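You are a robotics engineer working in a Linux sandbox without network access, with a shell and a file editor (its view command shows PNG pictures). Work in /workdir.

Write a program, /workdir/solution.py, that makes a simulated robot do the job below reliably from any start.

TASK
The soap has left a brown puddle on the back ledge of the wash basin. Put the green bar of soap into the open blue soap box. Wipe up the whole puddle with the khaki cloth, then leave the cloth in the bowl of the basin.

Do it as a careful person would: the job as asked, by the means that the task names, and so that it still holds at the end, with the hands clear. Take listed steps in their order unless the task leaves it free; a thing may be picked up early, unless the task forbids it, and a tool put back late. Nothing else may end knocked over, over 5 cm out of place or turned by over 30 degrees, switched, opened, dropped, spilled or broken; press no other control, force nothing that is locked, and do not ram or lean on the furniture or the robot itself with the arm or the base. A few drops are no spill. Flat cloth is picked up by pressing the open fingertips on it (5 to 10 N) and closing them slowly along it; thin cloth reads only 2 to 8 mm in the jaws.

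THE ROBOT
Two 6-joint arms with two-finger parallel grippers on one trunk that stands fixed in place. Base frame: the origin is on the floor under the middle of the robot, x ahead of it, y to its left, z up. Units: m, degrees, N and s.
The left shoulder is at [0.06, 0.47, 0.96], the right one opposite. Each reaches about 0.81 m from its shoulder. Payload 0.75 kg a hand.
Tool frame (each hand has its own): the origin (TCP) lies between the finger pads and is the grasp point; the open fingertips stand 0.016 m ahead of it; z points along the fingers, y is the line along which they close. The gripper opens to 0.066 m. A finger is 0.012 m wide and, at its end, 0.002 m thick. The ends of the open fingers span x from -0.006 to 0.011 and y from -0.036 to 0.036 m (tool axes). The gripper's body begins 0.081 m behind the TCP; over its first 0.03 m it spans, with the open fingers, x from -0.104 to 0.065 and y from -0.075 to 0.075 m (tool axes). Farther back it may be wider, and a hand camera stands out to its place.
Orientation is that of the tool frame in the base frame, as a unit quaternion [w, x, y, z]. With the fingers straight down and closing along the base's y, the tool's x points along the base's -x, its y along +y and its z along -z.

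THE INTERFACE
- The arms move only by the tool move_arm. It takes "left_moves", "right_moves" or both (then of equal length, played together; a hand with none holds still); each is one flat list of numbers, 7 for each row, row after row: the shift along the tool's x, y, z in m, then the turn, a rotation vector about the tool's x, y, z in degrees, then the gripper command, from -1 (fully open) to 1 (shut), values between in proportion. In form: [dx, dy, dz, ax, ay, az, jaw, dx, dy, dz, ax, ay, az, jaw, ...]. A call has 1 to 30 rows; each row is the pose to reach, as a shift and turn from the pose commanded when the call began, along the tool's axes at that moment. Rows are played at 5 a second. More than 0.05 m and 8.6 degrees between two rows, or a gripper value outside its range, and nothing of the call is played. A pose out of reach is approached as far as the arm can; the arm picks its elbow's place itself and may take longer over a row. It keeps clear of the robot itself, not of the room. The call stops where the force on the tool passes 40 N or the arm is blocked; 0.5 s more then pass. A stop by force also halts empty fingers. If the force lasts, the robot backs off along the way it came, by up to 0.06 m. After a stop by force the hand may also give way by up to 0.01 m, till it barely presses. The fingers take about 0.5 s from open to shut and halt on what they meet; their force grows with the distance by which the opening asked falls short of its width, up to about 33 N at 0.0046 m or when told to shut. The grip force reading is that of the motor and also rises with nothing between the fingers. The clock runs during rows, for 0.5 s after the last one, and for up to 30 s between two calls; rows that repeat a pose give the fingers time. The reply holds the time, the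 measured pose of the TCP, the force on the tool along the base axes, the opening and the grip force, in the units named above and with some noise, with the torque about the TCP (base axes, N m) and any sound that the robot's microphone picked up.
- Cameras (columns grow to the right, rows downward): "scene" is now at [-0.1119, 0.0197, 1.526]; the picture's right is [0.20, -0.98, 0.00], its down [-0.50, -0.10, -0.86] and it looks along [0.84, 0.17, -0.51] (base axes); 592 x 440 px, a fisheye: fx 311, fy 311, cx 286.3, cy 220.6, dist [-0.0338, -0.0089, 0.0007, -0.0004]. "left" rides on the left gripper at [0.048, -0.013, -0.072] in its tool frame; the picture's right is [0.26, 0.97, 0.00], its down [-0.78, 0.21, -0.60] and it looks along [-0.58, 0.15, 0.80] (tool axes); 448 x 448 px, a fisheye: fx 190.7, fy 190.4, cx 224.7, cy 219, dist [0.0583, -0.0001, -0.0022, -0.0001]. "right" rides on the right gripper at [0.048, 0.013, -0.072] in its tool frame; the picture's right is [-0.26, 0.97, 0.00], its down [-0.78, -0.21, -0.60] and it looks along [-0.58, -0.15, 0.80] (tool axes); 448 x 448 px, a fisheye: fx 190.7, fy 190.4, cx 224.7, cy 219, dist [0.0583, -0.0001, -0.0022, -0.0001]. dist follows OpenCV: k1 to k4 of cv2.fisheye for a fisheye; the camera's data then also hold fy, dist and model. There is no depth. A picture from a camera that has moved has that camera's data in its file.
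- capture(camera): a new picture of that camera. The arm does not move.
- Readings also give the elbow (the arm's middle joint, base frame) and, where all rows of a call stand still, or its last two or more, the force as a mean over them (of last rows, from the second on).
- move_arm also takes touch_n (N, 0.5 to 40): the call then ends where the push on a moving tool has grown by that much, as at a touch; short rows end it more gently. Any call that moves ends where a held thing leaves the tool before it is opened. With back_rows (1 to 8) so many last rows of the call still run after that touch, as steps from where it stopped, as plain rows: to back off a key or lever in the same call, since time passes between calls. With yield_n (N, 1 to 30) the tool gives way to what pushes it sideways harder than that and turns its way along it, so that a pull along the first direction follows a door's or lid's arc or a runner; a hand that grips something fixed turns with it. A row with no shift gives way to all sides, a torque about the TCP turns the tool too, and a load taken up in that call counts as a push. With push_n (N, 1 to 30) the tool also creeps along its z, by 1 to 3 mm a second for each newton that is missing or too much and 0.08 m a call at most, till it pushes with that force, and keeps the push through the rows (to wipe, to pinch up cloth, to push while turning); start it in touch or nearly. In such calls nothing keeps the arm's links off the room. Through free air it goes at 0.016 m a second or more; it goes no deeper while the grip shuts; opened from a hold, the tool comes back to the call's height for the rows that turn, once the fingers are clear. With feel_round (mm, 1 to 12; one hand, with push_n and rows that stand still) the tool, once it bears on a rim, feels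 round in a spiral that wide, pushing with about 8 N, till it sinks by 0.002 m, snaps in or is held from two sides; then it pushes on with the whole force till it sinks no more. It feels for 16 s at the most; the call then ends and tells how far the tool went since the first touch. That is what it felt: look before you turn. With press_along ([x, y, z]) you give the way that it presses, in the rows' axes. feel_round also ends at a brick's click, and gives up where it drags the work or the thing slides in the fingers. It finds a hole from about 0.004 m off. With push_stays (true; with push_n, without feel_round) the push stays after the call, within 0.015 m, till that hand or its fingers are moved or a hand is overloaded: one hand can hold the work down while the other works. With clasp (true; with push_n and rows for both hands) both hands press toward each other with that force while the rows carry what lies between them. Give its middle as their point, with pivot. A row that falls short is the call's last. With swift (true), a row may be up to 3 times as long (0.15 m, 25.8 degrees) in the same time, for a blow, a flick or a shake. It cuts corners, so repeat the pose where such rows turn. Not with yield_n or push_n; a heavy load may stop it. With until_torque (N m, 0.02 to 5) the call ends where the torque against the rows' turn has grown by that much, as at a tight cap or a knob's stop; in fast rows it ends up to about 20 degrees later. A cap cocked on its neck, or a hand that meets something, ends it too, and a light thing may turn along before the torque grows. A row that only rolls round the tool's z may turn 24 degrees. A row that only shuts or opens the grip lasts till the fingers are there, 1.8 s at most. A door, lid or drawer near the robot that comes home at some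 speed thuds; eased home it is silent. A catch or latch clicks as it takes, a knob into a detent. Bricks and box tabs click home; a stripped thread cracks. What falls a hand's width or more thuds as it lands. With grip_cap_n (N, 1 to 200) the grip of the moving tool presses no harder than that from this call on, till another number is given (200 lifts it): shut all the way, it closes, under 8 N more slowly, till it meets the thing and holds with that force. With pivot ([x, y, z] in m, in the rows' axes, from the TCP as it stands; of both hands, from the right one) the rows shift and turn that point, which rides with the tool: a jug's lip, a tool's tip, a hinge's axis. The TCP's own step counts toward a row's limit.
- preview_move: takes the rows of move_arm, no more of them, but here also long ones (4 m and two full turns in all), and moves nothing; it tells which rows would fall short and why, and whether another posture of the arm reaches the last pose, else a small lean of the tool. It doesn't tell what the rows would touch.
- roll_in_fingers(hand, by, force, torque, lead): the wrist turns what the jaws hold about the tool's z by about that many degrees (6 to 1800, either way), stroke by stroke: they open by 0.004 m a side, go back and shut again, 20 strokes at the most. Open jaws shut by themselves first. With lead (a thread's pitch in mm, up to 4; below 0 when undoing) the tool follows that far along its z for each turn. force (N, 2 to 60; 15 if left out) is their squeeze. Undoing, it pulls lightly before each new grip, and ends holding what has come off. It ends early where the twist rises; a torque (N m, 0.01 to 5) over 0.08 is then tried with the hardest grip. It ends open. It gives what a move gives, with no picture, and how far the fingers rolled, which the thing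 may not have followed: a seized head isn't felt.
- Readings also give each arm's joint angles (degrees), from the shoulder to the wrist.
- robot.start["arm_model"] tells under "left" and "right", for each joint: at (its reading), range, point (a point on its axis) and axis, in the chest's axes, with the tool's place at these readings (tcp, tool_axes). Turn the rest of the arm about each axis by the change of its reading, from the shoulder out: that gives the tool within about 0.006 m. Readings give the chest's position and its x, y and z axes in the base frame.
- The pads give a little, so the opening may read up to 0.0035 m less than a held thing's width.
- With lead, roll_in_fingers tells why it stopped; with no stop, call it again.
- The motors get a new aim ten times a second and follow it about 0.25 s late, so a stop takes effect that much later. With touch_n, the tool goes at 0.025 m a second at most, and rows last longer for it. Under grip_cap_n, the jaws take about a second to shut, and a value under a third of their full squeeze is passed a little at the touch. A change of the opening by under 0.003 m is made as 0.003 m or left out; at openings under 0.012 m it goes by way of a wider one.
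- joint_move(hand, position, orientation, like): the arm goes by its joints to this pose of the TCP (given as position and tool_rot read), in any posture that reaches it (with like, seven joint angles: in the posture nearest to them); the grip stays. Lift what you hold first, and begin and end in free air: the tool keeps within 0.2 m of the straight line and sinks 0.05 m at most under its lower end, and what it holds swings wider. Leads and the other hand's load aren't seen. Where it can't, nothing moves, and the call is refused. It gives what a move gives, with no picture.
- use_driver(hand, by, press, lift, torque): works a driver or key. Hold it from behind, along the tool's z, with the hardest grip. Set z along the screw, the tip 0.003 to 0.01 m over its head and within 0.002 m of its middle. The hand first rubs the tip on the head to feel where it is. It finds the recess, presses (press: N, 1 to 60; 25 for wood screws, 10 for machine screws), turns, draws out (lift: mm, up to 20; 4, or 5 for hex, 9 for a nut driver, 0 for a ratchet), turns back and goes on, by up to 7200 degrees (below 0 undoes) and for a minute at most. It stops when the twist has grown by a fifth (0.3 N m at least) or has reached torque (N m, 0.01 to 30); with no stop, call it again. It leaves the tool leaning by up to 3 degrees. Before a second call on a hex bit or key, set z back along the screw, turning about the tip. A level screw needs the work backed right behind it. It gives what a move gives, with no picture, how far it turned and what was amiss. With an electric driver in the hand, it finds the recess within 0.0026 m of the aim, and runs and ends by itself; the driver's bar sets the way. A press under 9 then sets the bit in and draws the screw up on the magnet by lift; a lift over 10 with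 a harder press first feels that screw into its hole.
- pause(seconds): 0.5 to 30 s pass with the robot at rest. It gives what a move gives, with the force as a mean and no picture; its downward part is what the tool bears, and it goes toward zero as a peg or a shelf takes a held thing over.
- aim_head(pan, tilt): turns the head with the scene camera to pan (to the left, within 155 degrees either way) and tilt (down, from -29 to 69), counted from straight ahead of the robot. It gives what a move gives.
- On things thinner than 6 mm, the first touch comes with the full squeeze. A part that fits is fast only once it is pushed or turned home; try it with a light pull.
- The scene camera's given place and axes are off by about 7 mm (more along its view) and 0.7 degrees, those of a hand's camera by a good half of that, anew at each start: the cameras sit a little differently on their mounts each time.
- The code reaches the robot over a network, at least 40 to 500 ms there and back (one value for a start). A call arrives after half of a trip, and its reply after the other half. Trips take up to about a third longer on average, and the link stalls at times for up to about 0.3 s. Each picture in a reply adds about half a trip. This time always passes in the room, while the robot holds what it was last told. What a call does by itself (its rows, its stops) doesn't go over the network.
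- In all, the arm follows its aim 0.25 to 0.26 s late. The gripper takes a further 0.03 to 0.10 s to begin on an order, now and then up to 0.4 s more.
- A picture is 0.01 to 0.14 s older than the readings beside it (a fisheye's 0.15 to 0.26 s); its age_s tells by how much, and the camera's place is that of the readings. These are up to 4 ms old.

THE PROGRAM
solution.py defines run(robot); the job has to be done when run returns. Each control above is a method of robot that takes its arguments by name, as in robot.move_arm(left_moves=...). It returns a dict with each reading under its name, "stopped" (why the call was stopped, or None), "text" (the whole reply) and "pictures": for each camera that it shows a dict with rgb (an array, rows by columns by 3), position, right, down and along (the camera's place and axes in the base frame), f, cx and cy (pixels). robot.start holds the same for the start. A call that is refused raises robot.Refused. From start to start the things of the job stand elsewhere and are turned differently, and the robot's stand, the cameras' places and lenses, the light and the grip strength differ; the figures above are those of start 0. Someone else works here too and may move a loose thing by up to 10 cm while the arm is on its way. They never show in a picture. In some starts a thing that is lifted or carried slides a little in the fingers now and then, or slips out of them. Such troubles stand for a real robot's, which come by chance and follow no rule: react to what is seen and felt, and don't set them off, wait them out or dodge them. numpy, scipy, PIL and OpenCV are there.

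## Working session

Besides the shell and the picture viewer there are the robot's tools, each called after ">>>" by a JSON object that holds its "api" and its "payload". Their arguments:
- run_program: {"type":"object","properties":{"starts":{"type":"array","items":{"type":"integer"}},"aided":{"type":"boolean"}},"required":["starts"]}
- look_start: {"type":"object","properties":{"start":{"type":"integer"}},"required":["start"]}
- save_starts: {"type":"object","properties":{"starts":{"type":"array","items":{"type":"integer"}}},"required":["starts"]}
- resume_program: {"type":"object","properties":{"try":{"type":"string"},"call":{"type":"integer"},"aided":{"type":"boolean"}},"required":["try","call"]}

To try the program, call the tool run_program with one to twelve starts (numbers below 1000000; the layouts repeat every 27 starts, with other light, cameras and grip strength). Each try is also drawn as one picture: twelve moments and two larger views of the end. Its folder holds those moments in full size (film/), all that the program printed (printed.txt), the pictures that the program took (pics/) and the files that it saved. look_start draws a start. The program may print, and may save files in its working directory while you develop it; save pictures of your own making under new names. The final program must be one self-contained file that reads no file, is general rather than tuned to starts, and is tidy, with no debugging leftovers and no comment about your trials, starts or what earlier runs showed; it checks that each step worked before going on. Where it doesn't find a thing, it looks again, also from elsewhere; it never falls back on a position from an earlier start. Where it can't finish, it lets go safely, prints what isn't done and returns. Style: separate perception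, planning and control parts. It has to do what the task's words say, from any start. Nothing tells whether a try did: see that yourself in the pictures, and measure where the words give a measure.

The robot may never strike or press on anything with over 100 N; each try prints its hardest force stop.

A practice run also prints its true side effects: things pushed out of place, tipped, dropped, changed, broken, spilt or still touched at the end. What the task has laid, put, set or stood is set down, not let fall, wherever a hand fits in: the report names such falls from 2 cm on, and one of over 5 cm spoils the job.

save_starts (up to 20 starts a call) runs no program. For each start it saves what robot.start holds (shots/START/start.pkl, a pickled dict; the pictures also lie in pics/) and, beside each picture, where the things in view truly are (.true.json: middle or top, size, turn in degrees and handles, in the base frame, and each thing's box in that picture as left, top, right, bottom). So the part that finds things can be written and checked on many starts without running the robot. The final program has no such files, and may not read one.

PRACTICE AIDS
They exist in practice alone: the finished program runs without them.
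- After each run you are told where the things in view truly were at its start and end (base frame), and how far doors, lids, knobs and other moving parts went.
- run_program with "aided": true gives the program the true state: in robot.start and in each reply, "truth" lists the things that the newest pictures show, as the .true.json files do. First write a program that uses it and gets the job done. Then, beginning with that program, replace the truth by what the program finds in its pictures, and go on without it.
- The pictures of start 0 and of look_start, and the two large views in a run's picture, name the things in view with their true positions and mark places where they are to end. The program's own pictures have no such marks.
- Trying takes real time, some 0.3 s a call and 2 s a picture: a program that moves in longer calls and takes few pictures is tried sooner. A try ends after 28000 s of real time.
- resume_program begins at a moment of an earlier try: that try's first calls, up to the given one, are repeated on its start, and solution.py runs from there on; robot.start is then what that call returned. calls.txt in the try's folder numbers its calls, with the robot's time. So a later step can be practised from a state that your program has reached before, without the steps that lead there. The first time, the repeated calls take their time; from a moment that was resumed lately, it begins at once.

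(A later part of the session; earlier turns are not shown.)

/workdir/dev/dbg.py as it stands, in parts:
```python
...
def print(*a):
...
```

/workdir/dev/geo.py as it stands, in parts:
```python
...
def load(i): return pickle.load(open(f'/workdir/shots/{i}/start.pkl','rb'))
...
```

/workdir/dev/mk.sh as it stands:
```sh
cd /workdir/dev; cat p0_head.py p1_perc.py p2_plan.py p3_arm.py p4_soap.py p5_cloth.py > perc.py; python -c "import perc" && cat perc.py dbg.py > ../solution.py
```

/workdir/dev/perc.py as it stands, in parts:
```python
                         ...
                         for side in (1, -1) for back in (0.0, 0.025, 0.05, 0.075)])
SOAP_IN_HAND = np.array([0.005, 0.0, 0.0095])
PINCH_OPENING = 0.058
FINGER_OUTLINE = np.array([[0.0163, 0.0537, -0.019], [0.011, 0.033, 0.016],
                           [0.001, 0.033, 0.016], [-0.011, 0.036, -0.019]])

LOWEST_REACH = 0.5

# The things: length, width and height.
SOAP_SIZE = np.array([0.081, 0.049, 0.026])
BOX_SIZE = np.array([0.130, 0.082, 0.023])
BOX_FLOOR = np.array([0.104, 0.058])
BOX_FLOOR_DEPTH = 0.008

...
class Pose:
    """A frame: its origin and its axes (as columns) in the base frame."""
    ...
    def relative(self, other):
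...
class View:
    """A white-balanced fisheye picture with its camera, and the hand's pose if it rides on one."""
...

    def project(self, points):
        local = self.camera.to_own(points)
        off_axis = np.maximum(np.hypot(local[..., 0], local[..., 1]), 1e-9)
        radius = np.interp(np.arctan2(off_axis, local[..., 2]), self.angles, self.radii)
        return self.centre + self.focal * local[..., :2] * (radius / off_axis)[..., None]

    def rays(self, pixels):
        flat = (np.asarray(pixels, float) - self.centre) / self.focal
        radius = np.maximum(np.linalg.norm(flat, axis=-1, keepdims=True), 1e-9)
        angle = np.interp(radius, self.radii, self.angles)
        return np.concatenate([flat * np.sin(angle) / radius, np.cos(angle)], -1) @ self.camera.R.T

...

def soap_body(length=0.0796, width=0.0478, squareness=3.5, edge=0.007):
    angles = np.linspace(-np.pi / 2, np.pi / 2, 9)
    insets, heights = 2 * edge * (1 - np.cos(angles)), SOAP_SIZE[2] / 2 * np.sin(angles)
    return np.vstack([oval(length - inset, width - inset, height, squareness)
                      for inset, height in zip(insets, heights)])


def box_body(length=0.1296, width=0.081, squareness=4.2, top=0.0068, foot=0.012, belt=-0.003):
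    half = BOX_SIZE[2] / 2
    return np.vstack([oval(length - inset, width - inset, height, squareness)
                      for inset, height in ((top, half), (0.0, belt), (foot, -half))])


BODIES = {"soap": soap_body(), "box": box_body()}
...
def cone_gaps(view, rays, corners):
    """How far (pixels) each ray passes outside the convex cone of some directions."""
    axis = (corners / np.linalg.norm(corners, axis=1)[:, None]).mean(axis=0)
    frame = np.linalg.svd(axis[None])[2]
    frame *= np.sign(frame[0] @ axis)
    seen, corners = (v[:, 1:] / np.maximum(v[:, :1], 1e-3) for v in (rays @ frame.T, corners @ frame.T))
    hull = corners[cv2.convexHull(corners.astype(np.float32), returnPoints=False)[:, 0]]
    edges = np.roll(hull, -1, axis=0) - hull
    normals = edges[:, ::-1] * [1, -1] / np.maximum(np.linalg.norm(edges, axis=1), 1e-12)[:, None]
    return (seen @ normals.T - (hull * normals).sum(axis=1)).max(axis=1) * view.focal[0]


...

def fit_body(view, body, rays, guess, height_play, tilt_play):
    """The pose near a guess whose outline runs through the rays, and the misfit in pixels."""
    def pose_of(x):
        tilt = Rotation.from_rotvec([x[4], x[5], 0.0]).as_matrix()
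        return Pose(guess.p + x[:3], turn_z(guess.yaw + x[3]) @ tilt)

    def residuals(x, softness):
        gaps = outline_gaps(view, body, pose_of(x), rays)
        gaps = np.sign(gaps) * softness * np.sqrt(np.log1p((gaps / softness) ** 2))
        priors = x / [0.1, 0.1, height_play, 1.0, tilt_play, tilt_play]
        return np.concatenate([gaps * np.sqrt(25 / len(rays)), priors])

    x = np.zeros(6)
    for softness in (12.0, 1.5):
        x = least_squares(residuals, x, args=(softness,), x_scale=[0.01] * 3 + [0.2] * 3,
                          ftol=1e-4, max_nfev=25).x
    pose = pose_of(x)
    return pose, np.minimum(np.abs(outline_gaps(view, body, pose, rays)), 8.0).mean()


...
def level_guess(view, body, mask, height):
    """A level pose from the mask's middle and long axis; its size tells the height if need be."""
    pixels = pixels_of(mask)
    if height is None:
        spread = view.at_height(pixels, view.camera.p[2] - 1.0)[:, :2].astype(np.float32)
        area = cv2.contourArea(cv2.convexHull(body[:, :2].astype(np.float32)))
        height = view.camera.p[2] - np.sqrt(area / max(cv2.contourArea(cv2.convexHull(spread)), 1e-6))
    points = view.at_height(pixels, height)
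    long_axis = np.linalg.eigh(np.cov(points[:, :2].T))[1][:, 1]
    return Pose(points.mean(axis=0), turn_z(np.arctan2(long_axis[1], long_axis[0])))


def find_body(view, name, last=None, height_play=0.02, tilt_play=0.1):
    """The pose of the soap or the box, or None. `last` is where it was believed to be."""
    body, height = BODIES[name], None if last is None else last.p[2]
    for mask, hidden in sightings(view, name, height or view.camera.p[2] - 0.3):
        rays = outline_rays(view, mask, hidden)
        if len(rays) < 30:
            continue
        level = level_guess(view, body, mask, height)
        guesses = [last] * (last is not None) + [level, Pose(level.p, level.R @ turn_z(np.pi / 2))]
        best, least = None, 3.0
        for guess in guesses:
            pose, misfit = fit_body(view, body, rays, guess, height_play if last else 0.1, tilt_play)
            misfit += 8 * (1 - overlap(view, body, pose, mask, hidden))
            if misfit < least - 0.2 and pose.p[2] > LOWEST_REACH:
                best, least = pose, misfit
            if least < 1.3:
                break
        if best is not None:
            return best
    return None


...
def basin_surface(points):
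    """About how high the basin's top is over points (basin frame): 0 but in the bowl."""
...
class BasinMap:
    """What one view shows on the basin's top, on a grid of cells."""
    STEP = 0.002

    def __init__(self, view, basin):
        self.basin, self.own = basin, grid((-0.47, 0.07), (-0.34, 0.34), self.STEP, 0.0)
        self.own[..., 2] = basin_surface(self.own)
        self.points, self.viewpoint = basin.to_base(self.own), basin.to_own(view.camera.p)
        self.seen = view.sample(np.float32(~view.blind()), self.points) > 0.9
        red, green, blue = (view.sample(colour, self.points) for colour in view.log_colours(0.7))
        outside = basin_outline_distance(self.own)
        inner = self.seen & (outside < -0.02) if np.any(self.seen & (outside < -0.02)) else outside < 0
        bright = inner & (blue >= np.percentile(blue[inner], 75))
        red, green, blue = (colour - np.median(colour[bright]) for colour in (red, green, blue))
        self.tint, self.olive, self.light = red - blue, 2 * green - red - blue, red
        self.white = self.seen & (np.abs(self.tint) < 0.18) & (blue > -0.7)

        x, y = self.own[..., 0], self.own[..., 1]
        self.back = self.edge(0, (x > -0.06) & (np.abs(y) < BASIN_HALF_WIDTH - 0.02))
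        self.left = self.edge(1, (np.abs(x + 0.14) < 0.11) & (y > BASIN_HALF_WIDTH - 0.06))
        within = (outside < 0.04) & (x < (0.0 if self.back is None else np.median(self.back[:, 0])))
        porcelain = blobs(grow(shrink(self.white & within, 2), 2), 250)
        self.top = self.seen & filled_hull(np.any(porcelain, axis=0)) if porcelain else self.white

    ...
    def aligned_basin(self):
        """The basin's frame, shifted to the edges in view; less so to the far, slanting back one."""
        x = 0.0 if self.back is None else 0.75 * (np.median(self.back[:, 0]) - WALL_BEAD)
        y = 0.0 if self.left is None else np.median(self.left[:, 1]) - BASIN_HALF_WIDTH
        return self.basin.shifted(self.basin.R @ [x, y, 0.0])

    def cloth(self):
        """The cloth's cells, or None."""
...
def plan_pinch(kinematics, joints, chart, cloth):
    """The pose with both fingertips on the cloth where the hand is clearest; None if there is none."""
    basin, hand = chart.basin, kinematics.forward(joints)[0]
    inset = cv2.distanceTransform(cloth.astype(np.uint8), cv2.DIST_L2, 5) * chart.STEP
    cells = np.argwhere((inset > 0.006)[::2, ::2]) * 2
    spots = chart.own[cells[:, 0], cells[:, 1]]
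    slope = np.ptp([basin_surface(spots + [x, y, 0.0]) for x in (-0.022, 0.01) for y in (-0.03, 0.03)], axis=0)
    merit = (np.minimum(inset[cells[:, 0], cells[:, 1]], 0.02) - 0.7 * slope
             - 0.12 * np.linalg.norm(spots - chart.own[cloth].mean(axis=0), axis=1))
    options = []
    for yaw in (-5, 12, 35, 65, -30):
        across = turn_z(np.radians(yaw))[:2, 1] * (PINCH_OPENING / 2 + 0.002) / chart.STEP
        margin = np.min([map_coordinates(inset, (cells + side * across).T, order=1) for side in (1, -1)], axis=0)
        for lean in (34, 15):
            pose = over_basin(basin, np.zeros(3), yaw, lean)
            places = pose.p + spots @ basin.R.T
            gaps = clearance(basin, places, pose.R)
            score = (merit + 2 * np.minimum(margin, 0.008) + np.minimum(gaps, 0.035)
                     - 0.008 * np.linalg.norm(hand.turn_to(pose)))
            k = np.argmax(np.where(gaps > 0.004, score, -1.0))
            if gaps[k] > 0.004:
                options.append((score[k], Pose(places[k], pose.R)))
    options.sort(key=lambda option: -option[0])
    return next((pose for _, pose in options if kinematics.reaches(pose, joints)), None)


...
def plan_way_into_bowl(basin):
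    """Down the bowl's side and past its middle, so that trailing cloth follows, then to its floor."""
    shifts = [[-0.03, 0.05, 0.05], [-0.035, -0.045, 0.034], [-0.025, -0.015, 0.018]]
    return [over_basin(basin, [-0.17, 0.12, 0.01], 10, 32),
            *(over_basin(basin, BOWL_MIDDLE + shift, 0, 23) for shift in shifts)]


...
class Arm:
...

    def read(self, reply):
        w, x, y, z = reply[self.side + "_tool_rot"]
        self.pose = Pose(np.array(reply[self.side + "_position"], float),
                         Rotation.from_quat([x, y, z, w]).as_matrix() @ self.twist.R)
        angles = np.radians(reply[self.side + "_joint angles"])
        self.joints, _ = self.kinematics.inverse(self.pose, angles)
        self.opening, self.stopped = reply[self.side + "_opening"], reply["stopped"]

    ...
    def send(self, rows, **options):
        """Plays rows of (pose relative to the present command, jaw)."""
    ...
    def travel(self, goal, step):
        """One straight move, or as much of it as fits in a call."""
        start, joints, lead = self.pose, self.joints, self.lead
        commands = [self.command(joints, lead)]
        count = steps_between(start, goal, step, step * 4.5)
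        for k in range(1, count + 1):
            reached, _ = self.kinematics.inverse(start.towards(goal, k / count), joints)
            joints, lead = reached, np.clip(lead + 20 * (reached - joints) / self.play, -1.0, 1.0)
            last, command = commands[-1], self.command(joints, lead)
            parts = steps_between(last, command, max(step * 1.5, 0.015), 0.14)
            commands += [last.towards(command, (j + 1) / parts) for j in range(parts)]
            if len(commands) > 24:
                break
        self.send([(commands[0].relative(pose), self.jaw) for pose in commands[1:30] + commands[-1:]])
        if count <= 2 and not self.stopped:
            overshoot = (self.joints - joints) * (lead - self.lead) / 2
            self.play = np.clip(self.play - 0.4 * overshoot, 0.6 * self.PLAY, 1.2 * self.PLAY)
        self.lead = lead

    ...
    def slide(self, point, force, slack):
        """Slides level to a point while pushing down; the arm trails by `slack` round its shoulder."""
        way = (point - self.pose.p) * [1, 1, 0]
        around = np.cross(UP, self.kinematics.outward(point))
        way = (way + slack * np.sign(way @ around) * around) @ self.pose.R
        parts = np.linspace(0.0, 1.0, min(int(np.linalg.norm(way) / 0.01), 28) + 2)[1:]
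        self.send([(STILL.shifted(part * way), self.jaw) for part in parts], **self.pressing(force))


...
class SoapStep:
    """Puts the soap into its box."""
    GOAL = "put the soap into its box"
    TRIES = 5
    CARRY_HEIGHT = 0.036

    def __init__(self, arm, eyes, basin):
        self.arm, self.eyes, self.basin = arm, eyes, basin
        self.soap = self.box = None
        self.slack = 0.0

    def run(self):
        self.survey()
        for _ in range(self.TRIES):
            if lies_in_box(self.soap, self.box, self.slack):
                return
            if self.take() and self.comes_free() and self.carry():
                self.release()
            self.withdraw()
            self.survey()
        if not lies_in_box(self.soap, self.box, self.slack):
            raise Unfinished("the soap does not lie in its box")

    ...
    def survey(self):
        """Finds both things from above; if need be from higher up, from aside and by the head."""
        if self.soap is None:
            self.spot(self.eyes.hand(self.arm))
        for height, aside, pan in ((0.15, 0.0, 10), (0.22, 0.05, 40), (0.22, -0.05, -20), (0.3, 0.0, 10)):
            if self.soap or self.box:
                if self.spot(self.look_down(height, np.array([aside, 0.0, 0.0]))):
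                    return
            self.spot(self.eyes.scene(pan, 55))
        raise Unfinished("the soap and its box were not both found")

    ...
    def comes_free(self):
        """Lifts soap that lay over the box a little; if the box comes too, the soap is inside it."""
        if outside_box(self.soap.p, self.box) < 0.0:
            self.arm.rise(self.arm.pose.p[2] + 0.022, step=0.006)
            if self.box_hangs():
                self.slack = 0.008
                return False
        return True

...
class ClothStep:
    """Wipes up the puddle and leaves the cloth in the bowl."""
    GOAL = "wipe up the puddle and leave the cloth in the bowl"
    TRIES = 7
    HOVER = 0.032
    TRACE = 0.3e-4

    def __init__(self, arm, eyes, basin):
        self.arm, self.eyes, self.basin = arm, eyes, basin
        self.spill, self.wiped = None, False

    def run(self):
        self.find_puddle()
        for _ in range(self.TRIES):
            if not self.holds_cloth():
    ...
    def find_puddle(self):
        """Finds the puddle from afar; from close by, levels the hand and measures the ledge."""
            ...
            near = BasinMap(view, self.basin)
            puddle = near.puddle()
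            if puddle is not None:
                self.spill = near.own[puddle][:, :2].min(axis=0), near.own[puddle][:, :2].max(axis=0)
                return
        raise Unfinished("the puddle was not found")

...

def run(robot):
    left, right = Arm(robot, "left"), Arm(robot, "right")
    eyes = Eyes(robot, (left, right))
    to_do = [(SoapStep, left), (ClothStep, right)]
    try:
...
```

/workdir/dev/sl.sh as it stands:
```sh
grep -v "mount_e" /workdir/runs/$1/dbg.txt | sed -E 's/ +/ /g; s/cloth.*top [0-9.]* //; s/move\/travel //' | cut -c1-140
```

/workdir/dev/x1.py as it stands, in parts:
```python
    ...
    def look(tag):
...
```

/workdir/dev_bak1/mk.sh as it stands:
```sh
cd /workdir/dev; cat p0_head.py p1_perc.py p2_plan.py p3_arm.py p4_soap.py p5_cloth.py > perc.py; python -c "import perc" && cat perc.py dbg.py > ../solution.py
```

View /workdir/dev/a.png

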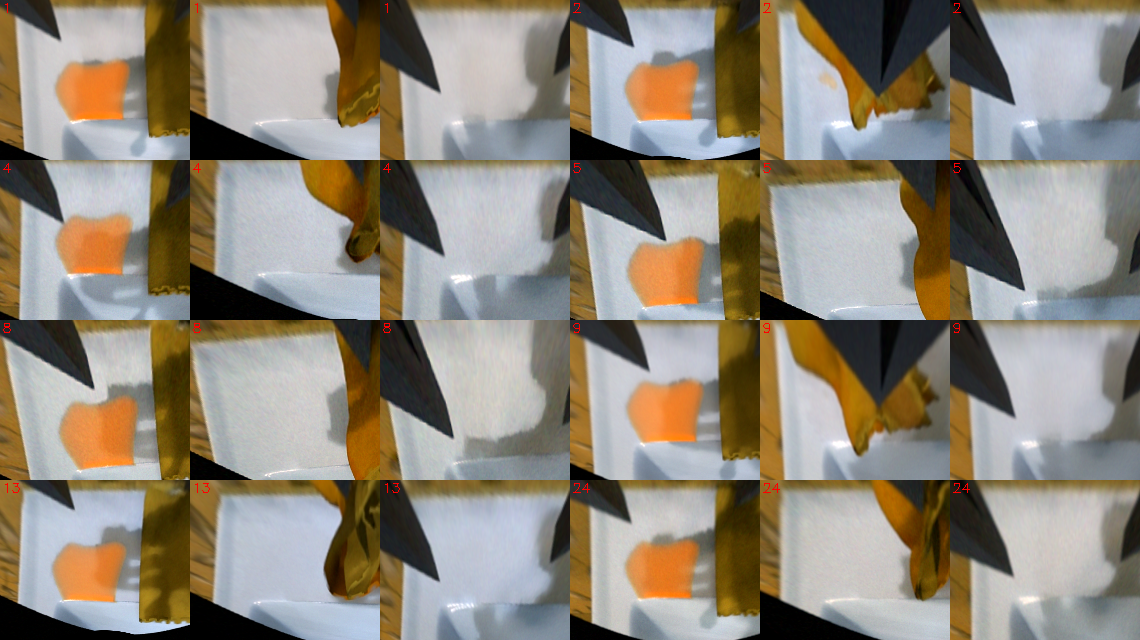

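```bash
cd /workdir/dev; for k in 1 24; do sh sl.sh 016_start$k | cut -c1-170 | sed -n '/HACK dropped/,/find_puddle/p' | head -40; echo; done
```

```text
HACK dropped at 0.88
 18 26.4 withdraw/set_opening l n 6 p[0.4663 0.1023 0.7531] o0.0660 F[-6 4 3] 
 19 28.3 l n 7 p[0.4665 0.1033 0.8136] o0.0660 F[-3 2 -8] 
 20 29.7 l n 4 p[0.4143 0.1133 0.8521] o0.0660 F[ 16 -15 -2] 
 21 survey/look_down/hand cap left soap[0.464, 0.097, 0.704] 103.0/0 box[0.474, 0.093, 0.699] -76.0/0
 find_body -> soap [0.4714 0.1039 0.7024] yaw 100 tool [ 17.8 -54.3 150. ]
 find_body -> box [0.4813 0.0995 0.7 ] yaw 101 tool [ 23.8 -63.3 152.5]
 overhang -7.5
 22 32.1 l n 6 p[0.4653 0.1082 0.7698] o0.0660 F[-17 14 3] 
 23 run/take/hand cap left soap[0.464, 0.097, 0.704] 103.0/0 box[0.474, 0.093, 0.699] -76.0/0
 find_body -> soap [0.4689 0.0986 0.7017] yaw 101 tool [ 8.9 -1.9 68.2]
 24 34.0 l n 3 p[0.4603 0.1035 0.7421] o0.0660 F[-14 14 5] 
 25 run/take/hand cap left soap[0.464, 0.097, 0.704] 103.0/0 box[0.474, 0.093, 0.699] -76.0/0
 find_body -> soap [0.4665 0.0975 0.703 ] yaw 101 tool [ 6.6 -5.6 39.1]
 26 35.5 l n 4 p[0.4618 0.0974 0.7177] o0.0660 F[ 5 -4 4] 
 27 36.4 l n 2 p[0.458 0.1042 0.7099] o0.0660 F[ 1 -2 3] 
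 28 run/take/hand cap left soap[0.464, 0.097, 0.704] 103.0/0 box[0.474, 0.093, 0.699] -76.0/0
 find_body -> soap [0.4649 0.0951 0.7017] yaw 99 tool [ 9.8 -5.5 7.9]
 29 68.4 take/set_opening l n10 p[0.4568 0.1055 0.7075] o0.0519 F[ 4 -4 3] 
 30 70.1 withdraw/set_opening l n 6 p[0.4554 0.1056 0.7071] o0.0654 F[-13 11 6] 
 31 72.7 l n10 p[0.4557 0.105 0.8177] o0.0657 F[-2 2 -8] 
 32 73.9 l n 3 p[0.4688 0.1293 0.8548] o0.0657 F[ 17 -14 -5] 
 33 survey/look_down/hand cap left soap[0.463, 0.098, 0.704] 102.0/5 box[0.474, 0.094, 0.699] -78.0/0
 find_body -> soap [0.4687 0.1081 0.6991] yaw 101 tool [ 19.1 4.6 155.6]
 find_body -> box [0.4806 0.1031 0.6975] yaw 99 tool [ 26.2 -6.1 157.3]
 overhang -5.4
 34 75.7 l n 5 p[0.4685 0.1289 0.9399] o0.0657 F[-2 1 -9] 
 35 78.5 l n11 p[0.3208 0.2703 1.0479] o0.0657 F[10 -9 3] 
 37 head_chart/scene_of/scene cap scene soap[0.463, 0.098, 0.704] 102.0/5 box[0.474, 0.094, 0.699] -78.0/0
 puddle -> [ 0.5855 -0.168 ] [ 0.6453 -0.1015]
 plan_route -> 3 to [ 0.6019 -0.1654 0.9014] clear 0.037
 38 80.8 r n 2 p[ 0.309 -0.4389 1.0823] o0.0660 F[ 2 2 -8] 
 39 85.1 r n19 p[ 0.4311 -0.1654 0.891 ] o0.0660 F[-10 -11 1] 
 40 87.7 r n10 p[ 0.6028 -0.1662 0.8995] o0.0660 F[-19 -13 -1] 
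 41 find_puddle/chart/hand cap right soap[0.463, 0.098, 0.704] 102.0/5 box[0.474, 0.094, 0.699] -78.0/0

HACK dropped at 0.88
 18 28.0 withdraw/set_opening l n 6 p[0.4532 0.1124 0.7497] o0.0658 F[ 5 -5 0] 
 19 30.1 l n 7 p[0.4529 0.1108 0.8119] o0.0658 F[-2 2 -8] 
 20 31.6 l n 4 p[0.422 0.1473 0.8533] o0.0658 F[ 15 -15 -3] 
 21 survey/look_down/hand cap left soap[0.473, 0.101, 0.704] -97.0/0 box[0.469, 0.1, 0.699] -90.0/0
 find_body -> soap [0.4724 0.1032 0.6981] yaw 81 tool [ 38.1 -54.6 155.4]
 find_body -> box [0.4673 0.1017 0.6981] yaw 87 tool [ 40.2 -49.8 155.3]
 overhang -10.0
 22 34.3 l n 6 p[0.476 0.107 0.7666] o0.0658 F[-19 16 2] 
 23 run/take/hand cap left soap[0.473, 0.101, 0.704] -97.0/0 box[0.469, 0.1, 0.699] -90.0/0
 find_body -> soap [0.4739 0.1034 0.7029] yaw 83 tool [ 3.8 2.3 63.2]
 24 36.3 l n 3 p[0.4815 0.1084 0.7423] o0.0658 F[-17 14 6] 
 25 run/take/hand cap left soap[0.473, 0.101, 0.704] -97.0/0 box[0.469, 0.1, 0.699] -90.0/0
 find_body -> soap [0.4742 0.1036 0.7028] yaw 81 tool [ 5.9 6.7 39. ]
 26 38.2 l n 5 p[0.48 0.1066 0.7126] o0.0658 F[-15 13 6] 
 27 run/take/hand cap left soap[0.473, 0.101, 0.704] -97.0/0 box[0.469, 0.1, 0.699] -90.0/0
 find_body -> soap [0.4734 0.1026 0.7024] yaw 81 tool [ 5. 5.9 10.1]
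 28 75.1 take/set_opening l n10 p[0.481 0.1049 0.7121] o0.0526 F[-9 7 4] 
 29 77.2 withdraw/set_opening l n 6 p[0.4808 0.1047 0.7122] o0.0655 F[-4 3 3] 
 30 79.8 l n10 p[0.4784 0.1071 0.8155] o0.0655 F[-3 1 -9] 
 31 81.1 l n 3 p[0.4779 0.1358 0.8511] o0.0655 F[ 20 -18 -3] 
 32 survey/look_down/hand cap left soap[0.475, 0.098, 0.704] -96.0/11 box[0.467, 0.104, 0.699] -96.0/0
 find_body -> soap [0.474 0.1016 0.6978] yaw 82 tool [ 33.5 -0.3 153.5]
 find_body -> box [0.466 0.1064 0.6973] yaw 82 tool [ 30. 8.4 153.8]
 overhang -7.9
 33 83.0 l n 5 p[0.4802 0.1351 0.9421] o0.0655 F[ -3 2 -10] 
 34 85.9 l n11 p[0.3206 0.2712 1.0468] o0.0655 F[12 -9 4] 
 36 head_chart/scene_of/scene cap scene soap[0.475, 0.098, 0.704] -96.0/11 box[0.467, 0.104, 0.699] -96.0/0
 puddle -> [ 0.5932 -0.1663] [ 0.6519 -0.1003]
 plan_route -> 3 to [ 0.6108 -0.1646 0.9014] clear 0.037
 37 88.5 r n 2 p[ 0.31 -0.4386 1.0841] o0.0660 F[11 1 6] 
 38 93.0 r n19 p[ 0.4397 -0.1697 0.8916] o0.0660 F[-11 -11 3] 
 39 95.7 r n10 p[ 0.6101 -0.1683 0.8991] o0.0660 F[-2 -1 4] 
 40 find_puddle/chart/hand cap right soap[0.475, 0.098, 0.704] -96.0/11 box[0.467, 0.104, 0.699] -96.0/0
```

```bash
cd /workdir/dev; sh mk.sh; python - <<'P'
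import ast,re,collections
s=open('perc.py').read(); t=ast.parse(s)
words=collections.Counter(re.findall(r'[A-Za-z_]\w*',s))
defs=set()
for n in ast.walk(t):
    if isinstance(n,(ast.FunctionDef,ast.ClassDef)): defs.add(n.name)
    if isinstance(n,ast.Name) and isinstance(n.ctx,ast.Store): defs.add(n.id)
    if isinstance(n,ast.Attribute) and isinstance(n.ctx,ast.Store): defs.add(n.attr)
    if isinstance(n,ast.alias): defs.add(n.asname or n.name)
print('once:',[d for d in defs if words[d]<2])
for i,l in enumerate(s.split('\n'),1):
    if len(l)>100: print(i,len(l),l.strip()[:70])
print([n.name for n in ast.walk(t) if isinstance(n,ast.FunctionDef) and not ast.get_docstring(n) and len(n.body)>2 and n.name!='__init__'])
P
```

```text
once: ['BOX_FLOOR']
268 104 seen, corners = (v[:, 1:] / np.maximum(v[:, :1], 1e-3) for v in (rays 
337 102 height = view.camera.p[2] - np.sqrt(area / max(cv2.contourArea(cv2.con
354 101 pose, misfit = fit_body(view, body, rays, guess, height_play if last e
419 103 inner = self.seen & (outside < -0.02) if np.any(self.seen & (outside <
448 101 """The basin's frame, shifted to the edges in view; less so to the far
677 103 """The pose with both fingertips on the cloth where the hand is cleare
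682 111 slope = np.ptp([basin_surface(spots + [x, y, 0.0]) for x in (-0.022, 0
688 113 margin = np.min([map_coordinates(inset, (cells + side * across).T, ord
718 102 """Down the bowl's side and past its middle, so that trailing cloth fo
797 102 self.send([(commands[0].relative(pose), self.jaw) for pose in commands
838 103 """Slides level to a point while pushing down; the arm trails by `slac
922 106 for height, aside, pan in ((0.15, 0.0, 10), (0.22, 0.05, 40), (0.22, -
966 101 """Lifts soap that lay over the box a little; if the box comes too, th
1115 101 self.spill = near.own[puddle][:, :2].min(axis=0), near.own[puddle][:, 
['soap_body', 'run', 'project', 'rays', 'contrast', 'residuals', 'read', 'run', 'run']
```

```bash
cd /workdir/dev; cp -r /workdir/dev /workdir/dev_bak2; python - <<'P'
def edit(f,*pairs):
    s=open(f).read()
    for a,b in pairs:
        assert s.count(a)==1,(f,a,s.count(a))
        s=s.replace(a,b)
    open(f,'w').write(s)
edit('p0_head.py',('BOX_FLOOR = np.array([0.104, 0.058])\n',''),
 ('''SOAP_IN_HAND = np.array([0.005, 0.0, 0.0095])
PINCH_OPENING = 0.058
FINGER_OUTLINE = np.array([[0.0163, 0.0537, -0.019], [0.011, 0.033, 0.016],
                           [0.001, 0.033, 0.016], [-0.011, 0.036, -0.019]])

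LOWEST_REACH = 0.5
''','''FINGER_OUTLINE = np.array([[0.0163, 0.0537, -0.019], [0.011, 0.033, 0.016],
                           [0.001, 0.033, 0.016], [-0.011, 0.036, -0.019]])

# Where the soap's middle is held, the opening for taking the cloth, and how low a hand gets.
SOAP_IN_HAND = np.array([0.005, 0.0, 0.0095])
PINCH_OPENING = 0.058
LOWEST_REACH = 0.5
'''))
edit('p1_perc.py',
('''    seen, corners = (v[:, 1:] / np.maximum(v[:, :1], 1e-3) for v in (rays @ frame.T, corners @ frame.T))
''','''    seen, corners = (local[:, 1:] / np.maximum(local[:, :1], 1e-3)
                     for local in (rays @ frame.T, corners @ frame.T))
'''),
('''        area = cv2.contourArea(cv2.convexHull(body[:, :2].astype(np.float32)))
        height = view.camera.p[2] - np.sqrt(area / max(cv2.contourArea(cv2.convexHull(spread)), 1e-6))
''','''        area = cv2.contourArea(cv2.convexHull(body[:, :2].astype(np.float32)))
        area_seen = max(cv2.contourArea(cv2.convexHull(spread)), 1e-6)
        height = view.camera.p[2] - np.sqrt(area / area_seen)
'''),
('''    body, height = BODIES[name], None if last is None else last.p[2]
''','''    body = BODIES[name]
    height, height_play = (None, 0.1) if last is None else (last.p[2], height_play)
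'''),
('guess, height_play if last else 0.1, tilt_play)','guess, height_play, tilt_play)'),
('''        inner = self.seen & (outside < -0.02) if np.any(self.seen & (outside < -0.02)) else outside < 0
''','''        inner = self.seen & (outside < -0.02)
        inner = inner if inner.any() else outside < 0
'''),
('''"""The basin's frame, shifted to the edges in view; less so to the far, slanting back one."""''',
 '''"""The basin's frame, shifted to the edges in view; less so to the slanting back one."""'''),
('''def soap_body(length=0.0796, width=0.0478, squareness=3.5, edge=0.007):
''','''def soap_body(length=0.0796, width=0.0478, squareness=3.5, edge=0.007):
    """Points on a bar with rounded edges."""
'''),
('''foot=0.012, belt=-0.003):
''','''foot=0.012, belt=-0.003):
    """Points round the box's rim, its widest part and its foot."""
'''),
('''    def project(self, points):
''','''    def project(self, points):
        """The pixels at which points appear."""
'''),
('''    def rays(self, pixels):
''','''    def rays(self, pixels):
        """The directions in which pixels look."""
'''),
('''    """What one view shows on the basin's top, on a grid of cells."""
''','''    """What one view shows on the basin's top, on a grid of cells.

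    Colours are taken against the porcelain's: `tint` is red over blue, `olive` is green over
    both, and `light` is the brightness in red.
    """
'''),
)
edit('p2_plan.py',
('''"""The pose with both fingertips on the cloth where the hand is clearest; None if there is none."""''',
 '''"""The pose with both fingertips on the cloth where the hand is clearest, or None."""'''),
('''    slope = np.ptp([basin_surface(spots + [x, y, 0.0]) for x in (-0.022, 0.01) for y in (-0.03, 0.03)], axis=0)
''','''    slope = np.ptp([basin_surface(spots + [x, y, 0.0])
                    for x in (-0.022, 0.01) for y in (-0.03, 0.03)], axis=0)
'''),
('''        margin = np.min([map_coordinates(inset, (cells + side * across).T, order=1) for side in (1, -1)], axis=0)
''','''        margin = np.min([map_coordinates(inset, (cells + side * across).T, order=1)
                         for side in (1, -1)], axis=0)
'''),
('''"""Down the bowl's side and past its middle, so that trailing cloth follows, then to its floor."""''',
 '''"""Down the bowl's side, past its middle so that trailing cloth follows, and to its floor."""'''),
)
edit('p3_arm.py',
('''        self.send([(commands[0].relative(pose), self.jaw) for pose in commands[1:30] + commands[-1:]])
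''','''        poses = commands[1:30] + commands[-1:]
        self.send([(commands[0].relative(pose), self.jaw) for pose in poses])
'''),
('''"""Slides level to a point while pushing down; the arm trails by `slack` round its shoulder."""''',
 '''"""Slides level to a point, pushing down; the arm trails by `slack` round its shoulder."""'''),
('''    def read(self, reply):
''','''    def read(self, reply):
        """Takes the arm's state from a reply."""
'''),
)
edit('p4_soap.py',
('''        for height, aside, pan in ((0.15, 0.0, 10), (0.22, 0.05, 40), (0.22, -0.05, -20), (0.3, 0.0, 10)):
''','''        for height, aside, pan in self.LOOKOUTS:
'''),
('''    CARRY_HEIGHT = 0.036
''','''    CARRY_HEIGHT = 0.036
    # The hand's height over the things, its shift forward, and the head's pan in degrees.
    LOOKOUTS = ((0.15, 0.0, 10), (0.22, 0.05, 40), (0.22, -0.05, -20), (0.3, 0.0, 10))
'''),
('''"""Lifts soap that lay over the box a little; if the box comes too, the soap is inside it."""''',
 '''"""Lifts soap that lay over the box a little; if the box comes too, it is inside."""'''),
('''    def run(self):
''','''    def run(self):
        """Takes the soap to the box till it is seen lying there."""
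'''),
)
edit('p5_cloth.py',
('''            puddle = near.puddle()
            if puddle is not None:
                self.spill = near.own[puddle][:, :2].min(axis=0), near.own[puddle][:, :2].max(axis=0)
                return
''','''            cloth = near.cloth()
            covered = cloth is not None and cloth[puddle].mean() > 0.25
            puddle = puddle if covered else near.puddle()
            if puddle is not None:
                points = near.own[puddle][:, :2]
                self.spill = points.min(axis=0), points.max(axis=0)
                return
'''),
('''    def run(self):
''','''    def run(self):
        """Goes on from wherever the cloth is, till the ledge is clean and the cloth in the bowl."""
'''),
('''    HOVER = 0.032
    TRACE = 0.3e-4
''','''    HOVER = 0.032
    TRACE = 0.3e-4  # m2 of brown that cannot be told from the picture's grain
'''),
('''def run(robot):
''','''def run(robot):
    """Does the steps in their order, and stops at one that cannot be done."""
'''),
)
P
sh mk.sh; awk 'length>100{print FILENAME": "FNR": "length}' perc.py; cat t9.py | head -30
```

```text
import sys,glob,pickle,geo
from perc import *
def views(d,who):
    for e in pickle.load(open(d+'/log.pkl','rb')):
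        if who in e['who'] and 'basin' in e:
            yield e,View(e['pic'],e['white'],e['camera'] and Pose(*e['camera']),e['tool'] and Pose(*e['tool']),e['opening'])
if __name__=='__main__':
    ims=[]
    e,v=list(views('../runs/013_start15','inspect'))[1]
    M=BasinMap(v,Pose(*e['basin'])); m=v.rgb.mean(2,keepdims=True)
    ims.append(np.clip(m+(v.rgb-m)*2.5,0,255).astype(np.uint8))
    t=np.clip(128+M.tint*500,0,255)*M.bare(); t=t[150:250,220:330][::-1,::-1]
    ims.append(cv2.resize(np.dstack([t]*3).astype(np.uint8),None,fx=4,fy=4,interpolation=0))
    for k in (8,11):
        e,v=list(views('../runs/013_start%d'%k,'find_cloth'))[-1]; ims.append(np.clip(v.rgb,0,255).astype(np.uint8))
    geo.save('a.png',geo.tile(ims,4))
```

```bash
cd /workdir/dev; cat > t12.py <<'P'
import glob,pickle
from perc import *
from t9 import views
for d in sorted(glob.glob('../runs/01[56]*')):
    log=pickle.load(open(d+'/log.pkl','rb'))
    def mk(e): return BasinMap(View(e['pic'],e['white'],e['camera'] and Pose(*e['camera']),e['tool'] and Pose(*e['tool']),e['opening']),Pose(*e['basin']))
    F=[e for e in log if 'head_chart' in e['who'] and 'basin' in e]
    N=[e for e in log if 'find_puddle' in e['who'] and 'basin' in e and e['tool']]
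    if not F: continue
    far=mk(F[0]); near=mk(N[-1]); p=far.puddle(); q=near.puddle(); c=near.cloth()
    print(d[8:],'cover %.2f'%c[p].mean(),'far',far.own[p].min(0)[:2].round(3),far.own[p].max(0)[:2].round(3),'near',near.own[q].min(0)[:2].round(3),near.own[q].max(0)[:2].round(3))
P
python t12.py
```

```text
015_start11 cover 0.00 far [-0.11  0.17] [-0.052  0.236] near [-0.116  0.17 ] [-0.052  0.24 ]
015_start16 cover 0.00 far [-0.112  0.17 ] [-0.054  0.236] near [-0.102  0.176] [-0.048  0.244]
015_start19 cover 0.00 far [-0.104  0.176] [-0.052  0.238] near [-0.108  0.178] [-0.044  0.24 ]
015_start52 cover 0.00 far [-0.11  0.17] [-0.052  0.238] near [-0.128  0.162] [-0.06   0.236]
015_start6 cover 0.00 far [-0.114  0.176] [-0.06   0.236] near [-0.112  0.176] [-0.054  0.246]
016_start1 cover 0.00 far [-0.112  0.174] [-0.052  0.24 ] near [-0.11   0.172] [-0.052  0.24 ]
016_start13 cover 0.00 far [-0.112  0.166] [-0.056  0.234] near [-0.112  0.174] [-0.054  0.244]
016_start2 cover 0.00 far [-0.11   0.172] [-0.054  0.238] near [-0.11   0.172] [-0.052  0.242]
016_start24 cover 0.00 far [-0.112  0.172] [-0.054  0.238] near [-0.108  0.172] [-0.052  0.24 ]
016_start4 cover 0.00 far [-0.108  0.17 ] [-0.052  0.232] near [-0.104  0.17 ] [-0.048  0.24 ]
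016_start5 cover 0.00 far [-0.11   0.168] [-0.056  0.234] near [-0.136  0.166] [-0.07   0.238]
016_start8 cover 0.00 far [-0.11  0.17] [-0.054  0.236] near [-0.138  0.164] [-0.068  0.236]
016_start9 cover 0.00 far [-0.114  0.17 ] [-0.058  0.236] near [-0.112  0.168] [-0.052  0.24 ]
```

```bash
cd /workdir/dev; sh mk.sh; cp perc.py ../solution.py; grep -nE "HACK|dbg|pickle|open\(|truth" ../solution.py; wc -l ../solution.py; md5sum ../solution.py
```

```text
1263 ../solution.py
1dd4647742cd9631a3c1688044f68812  ../solution.py
```

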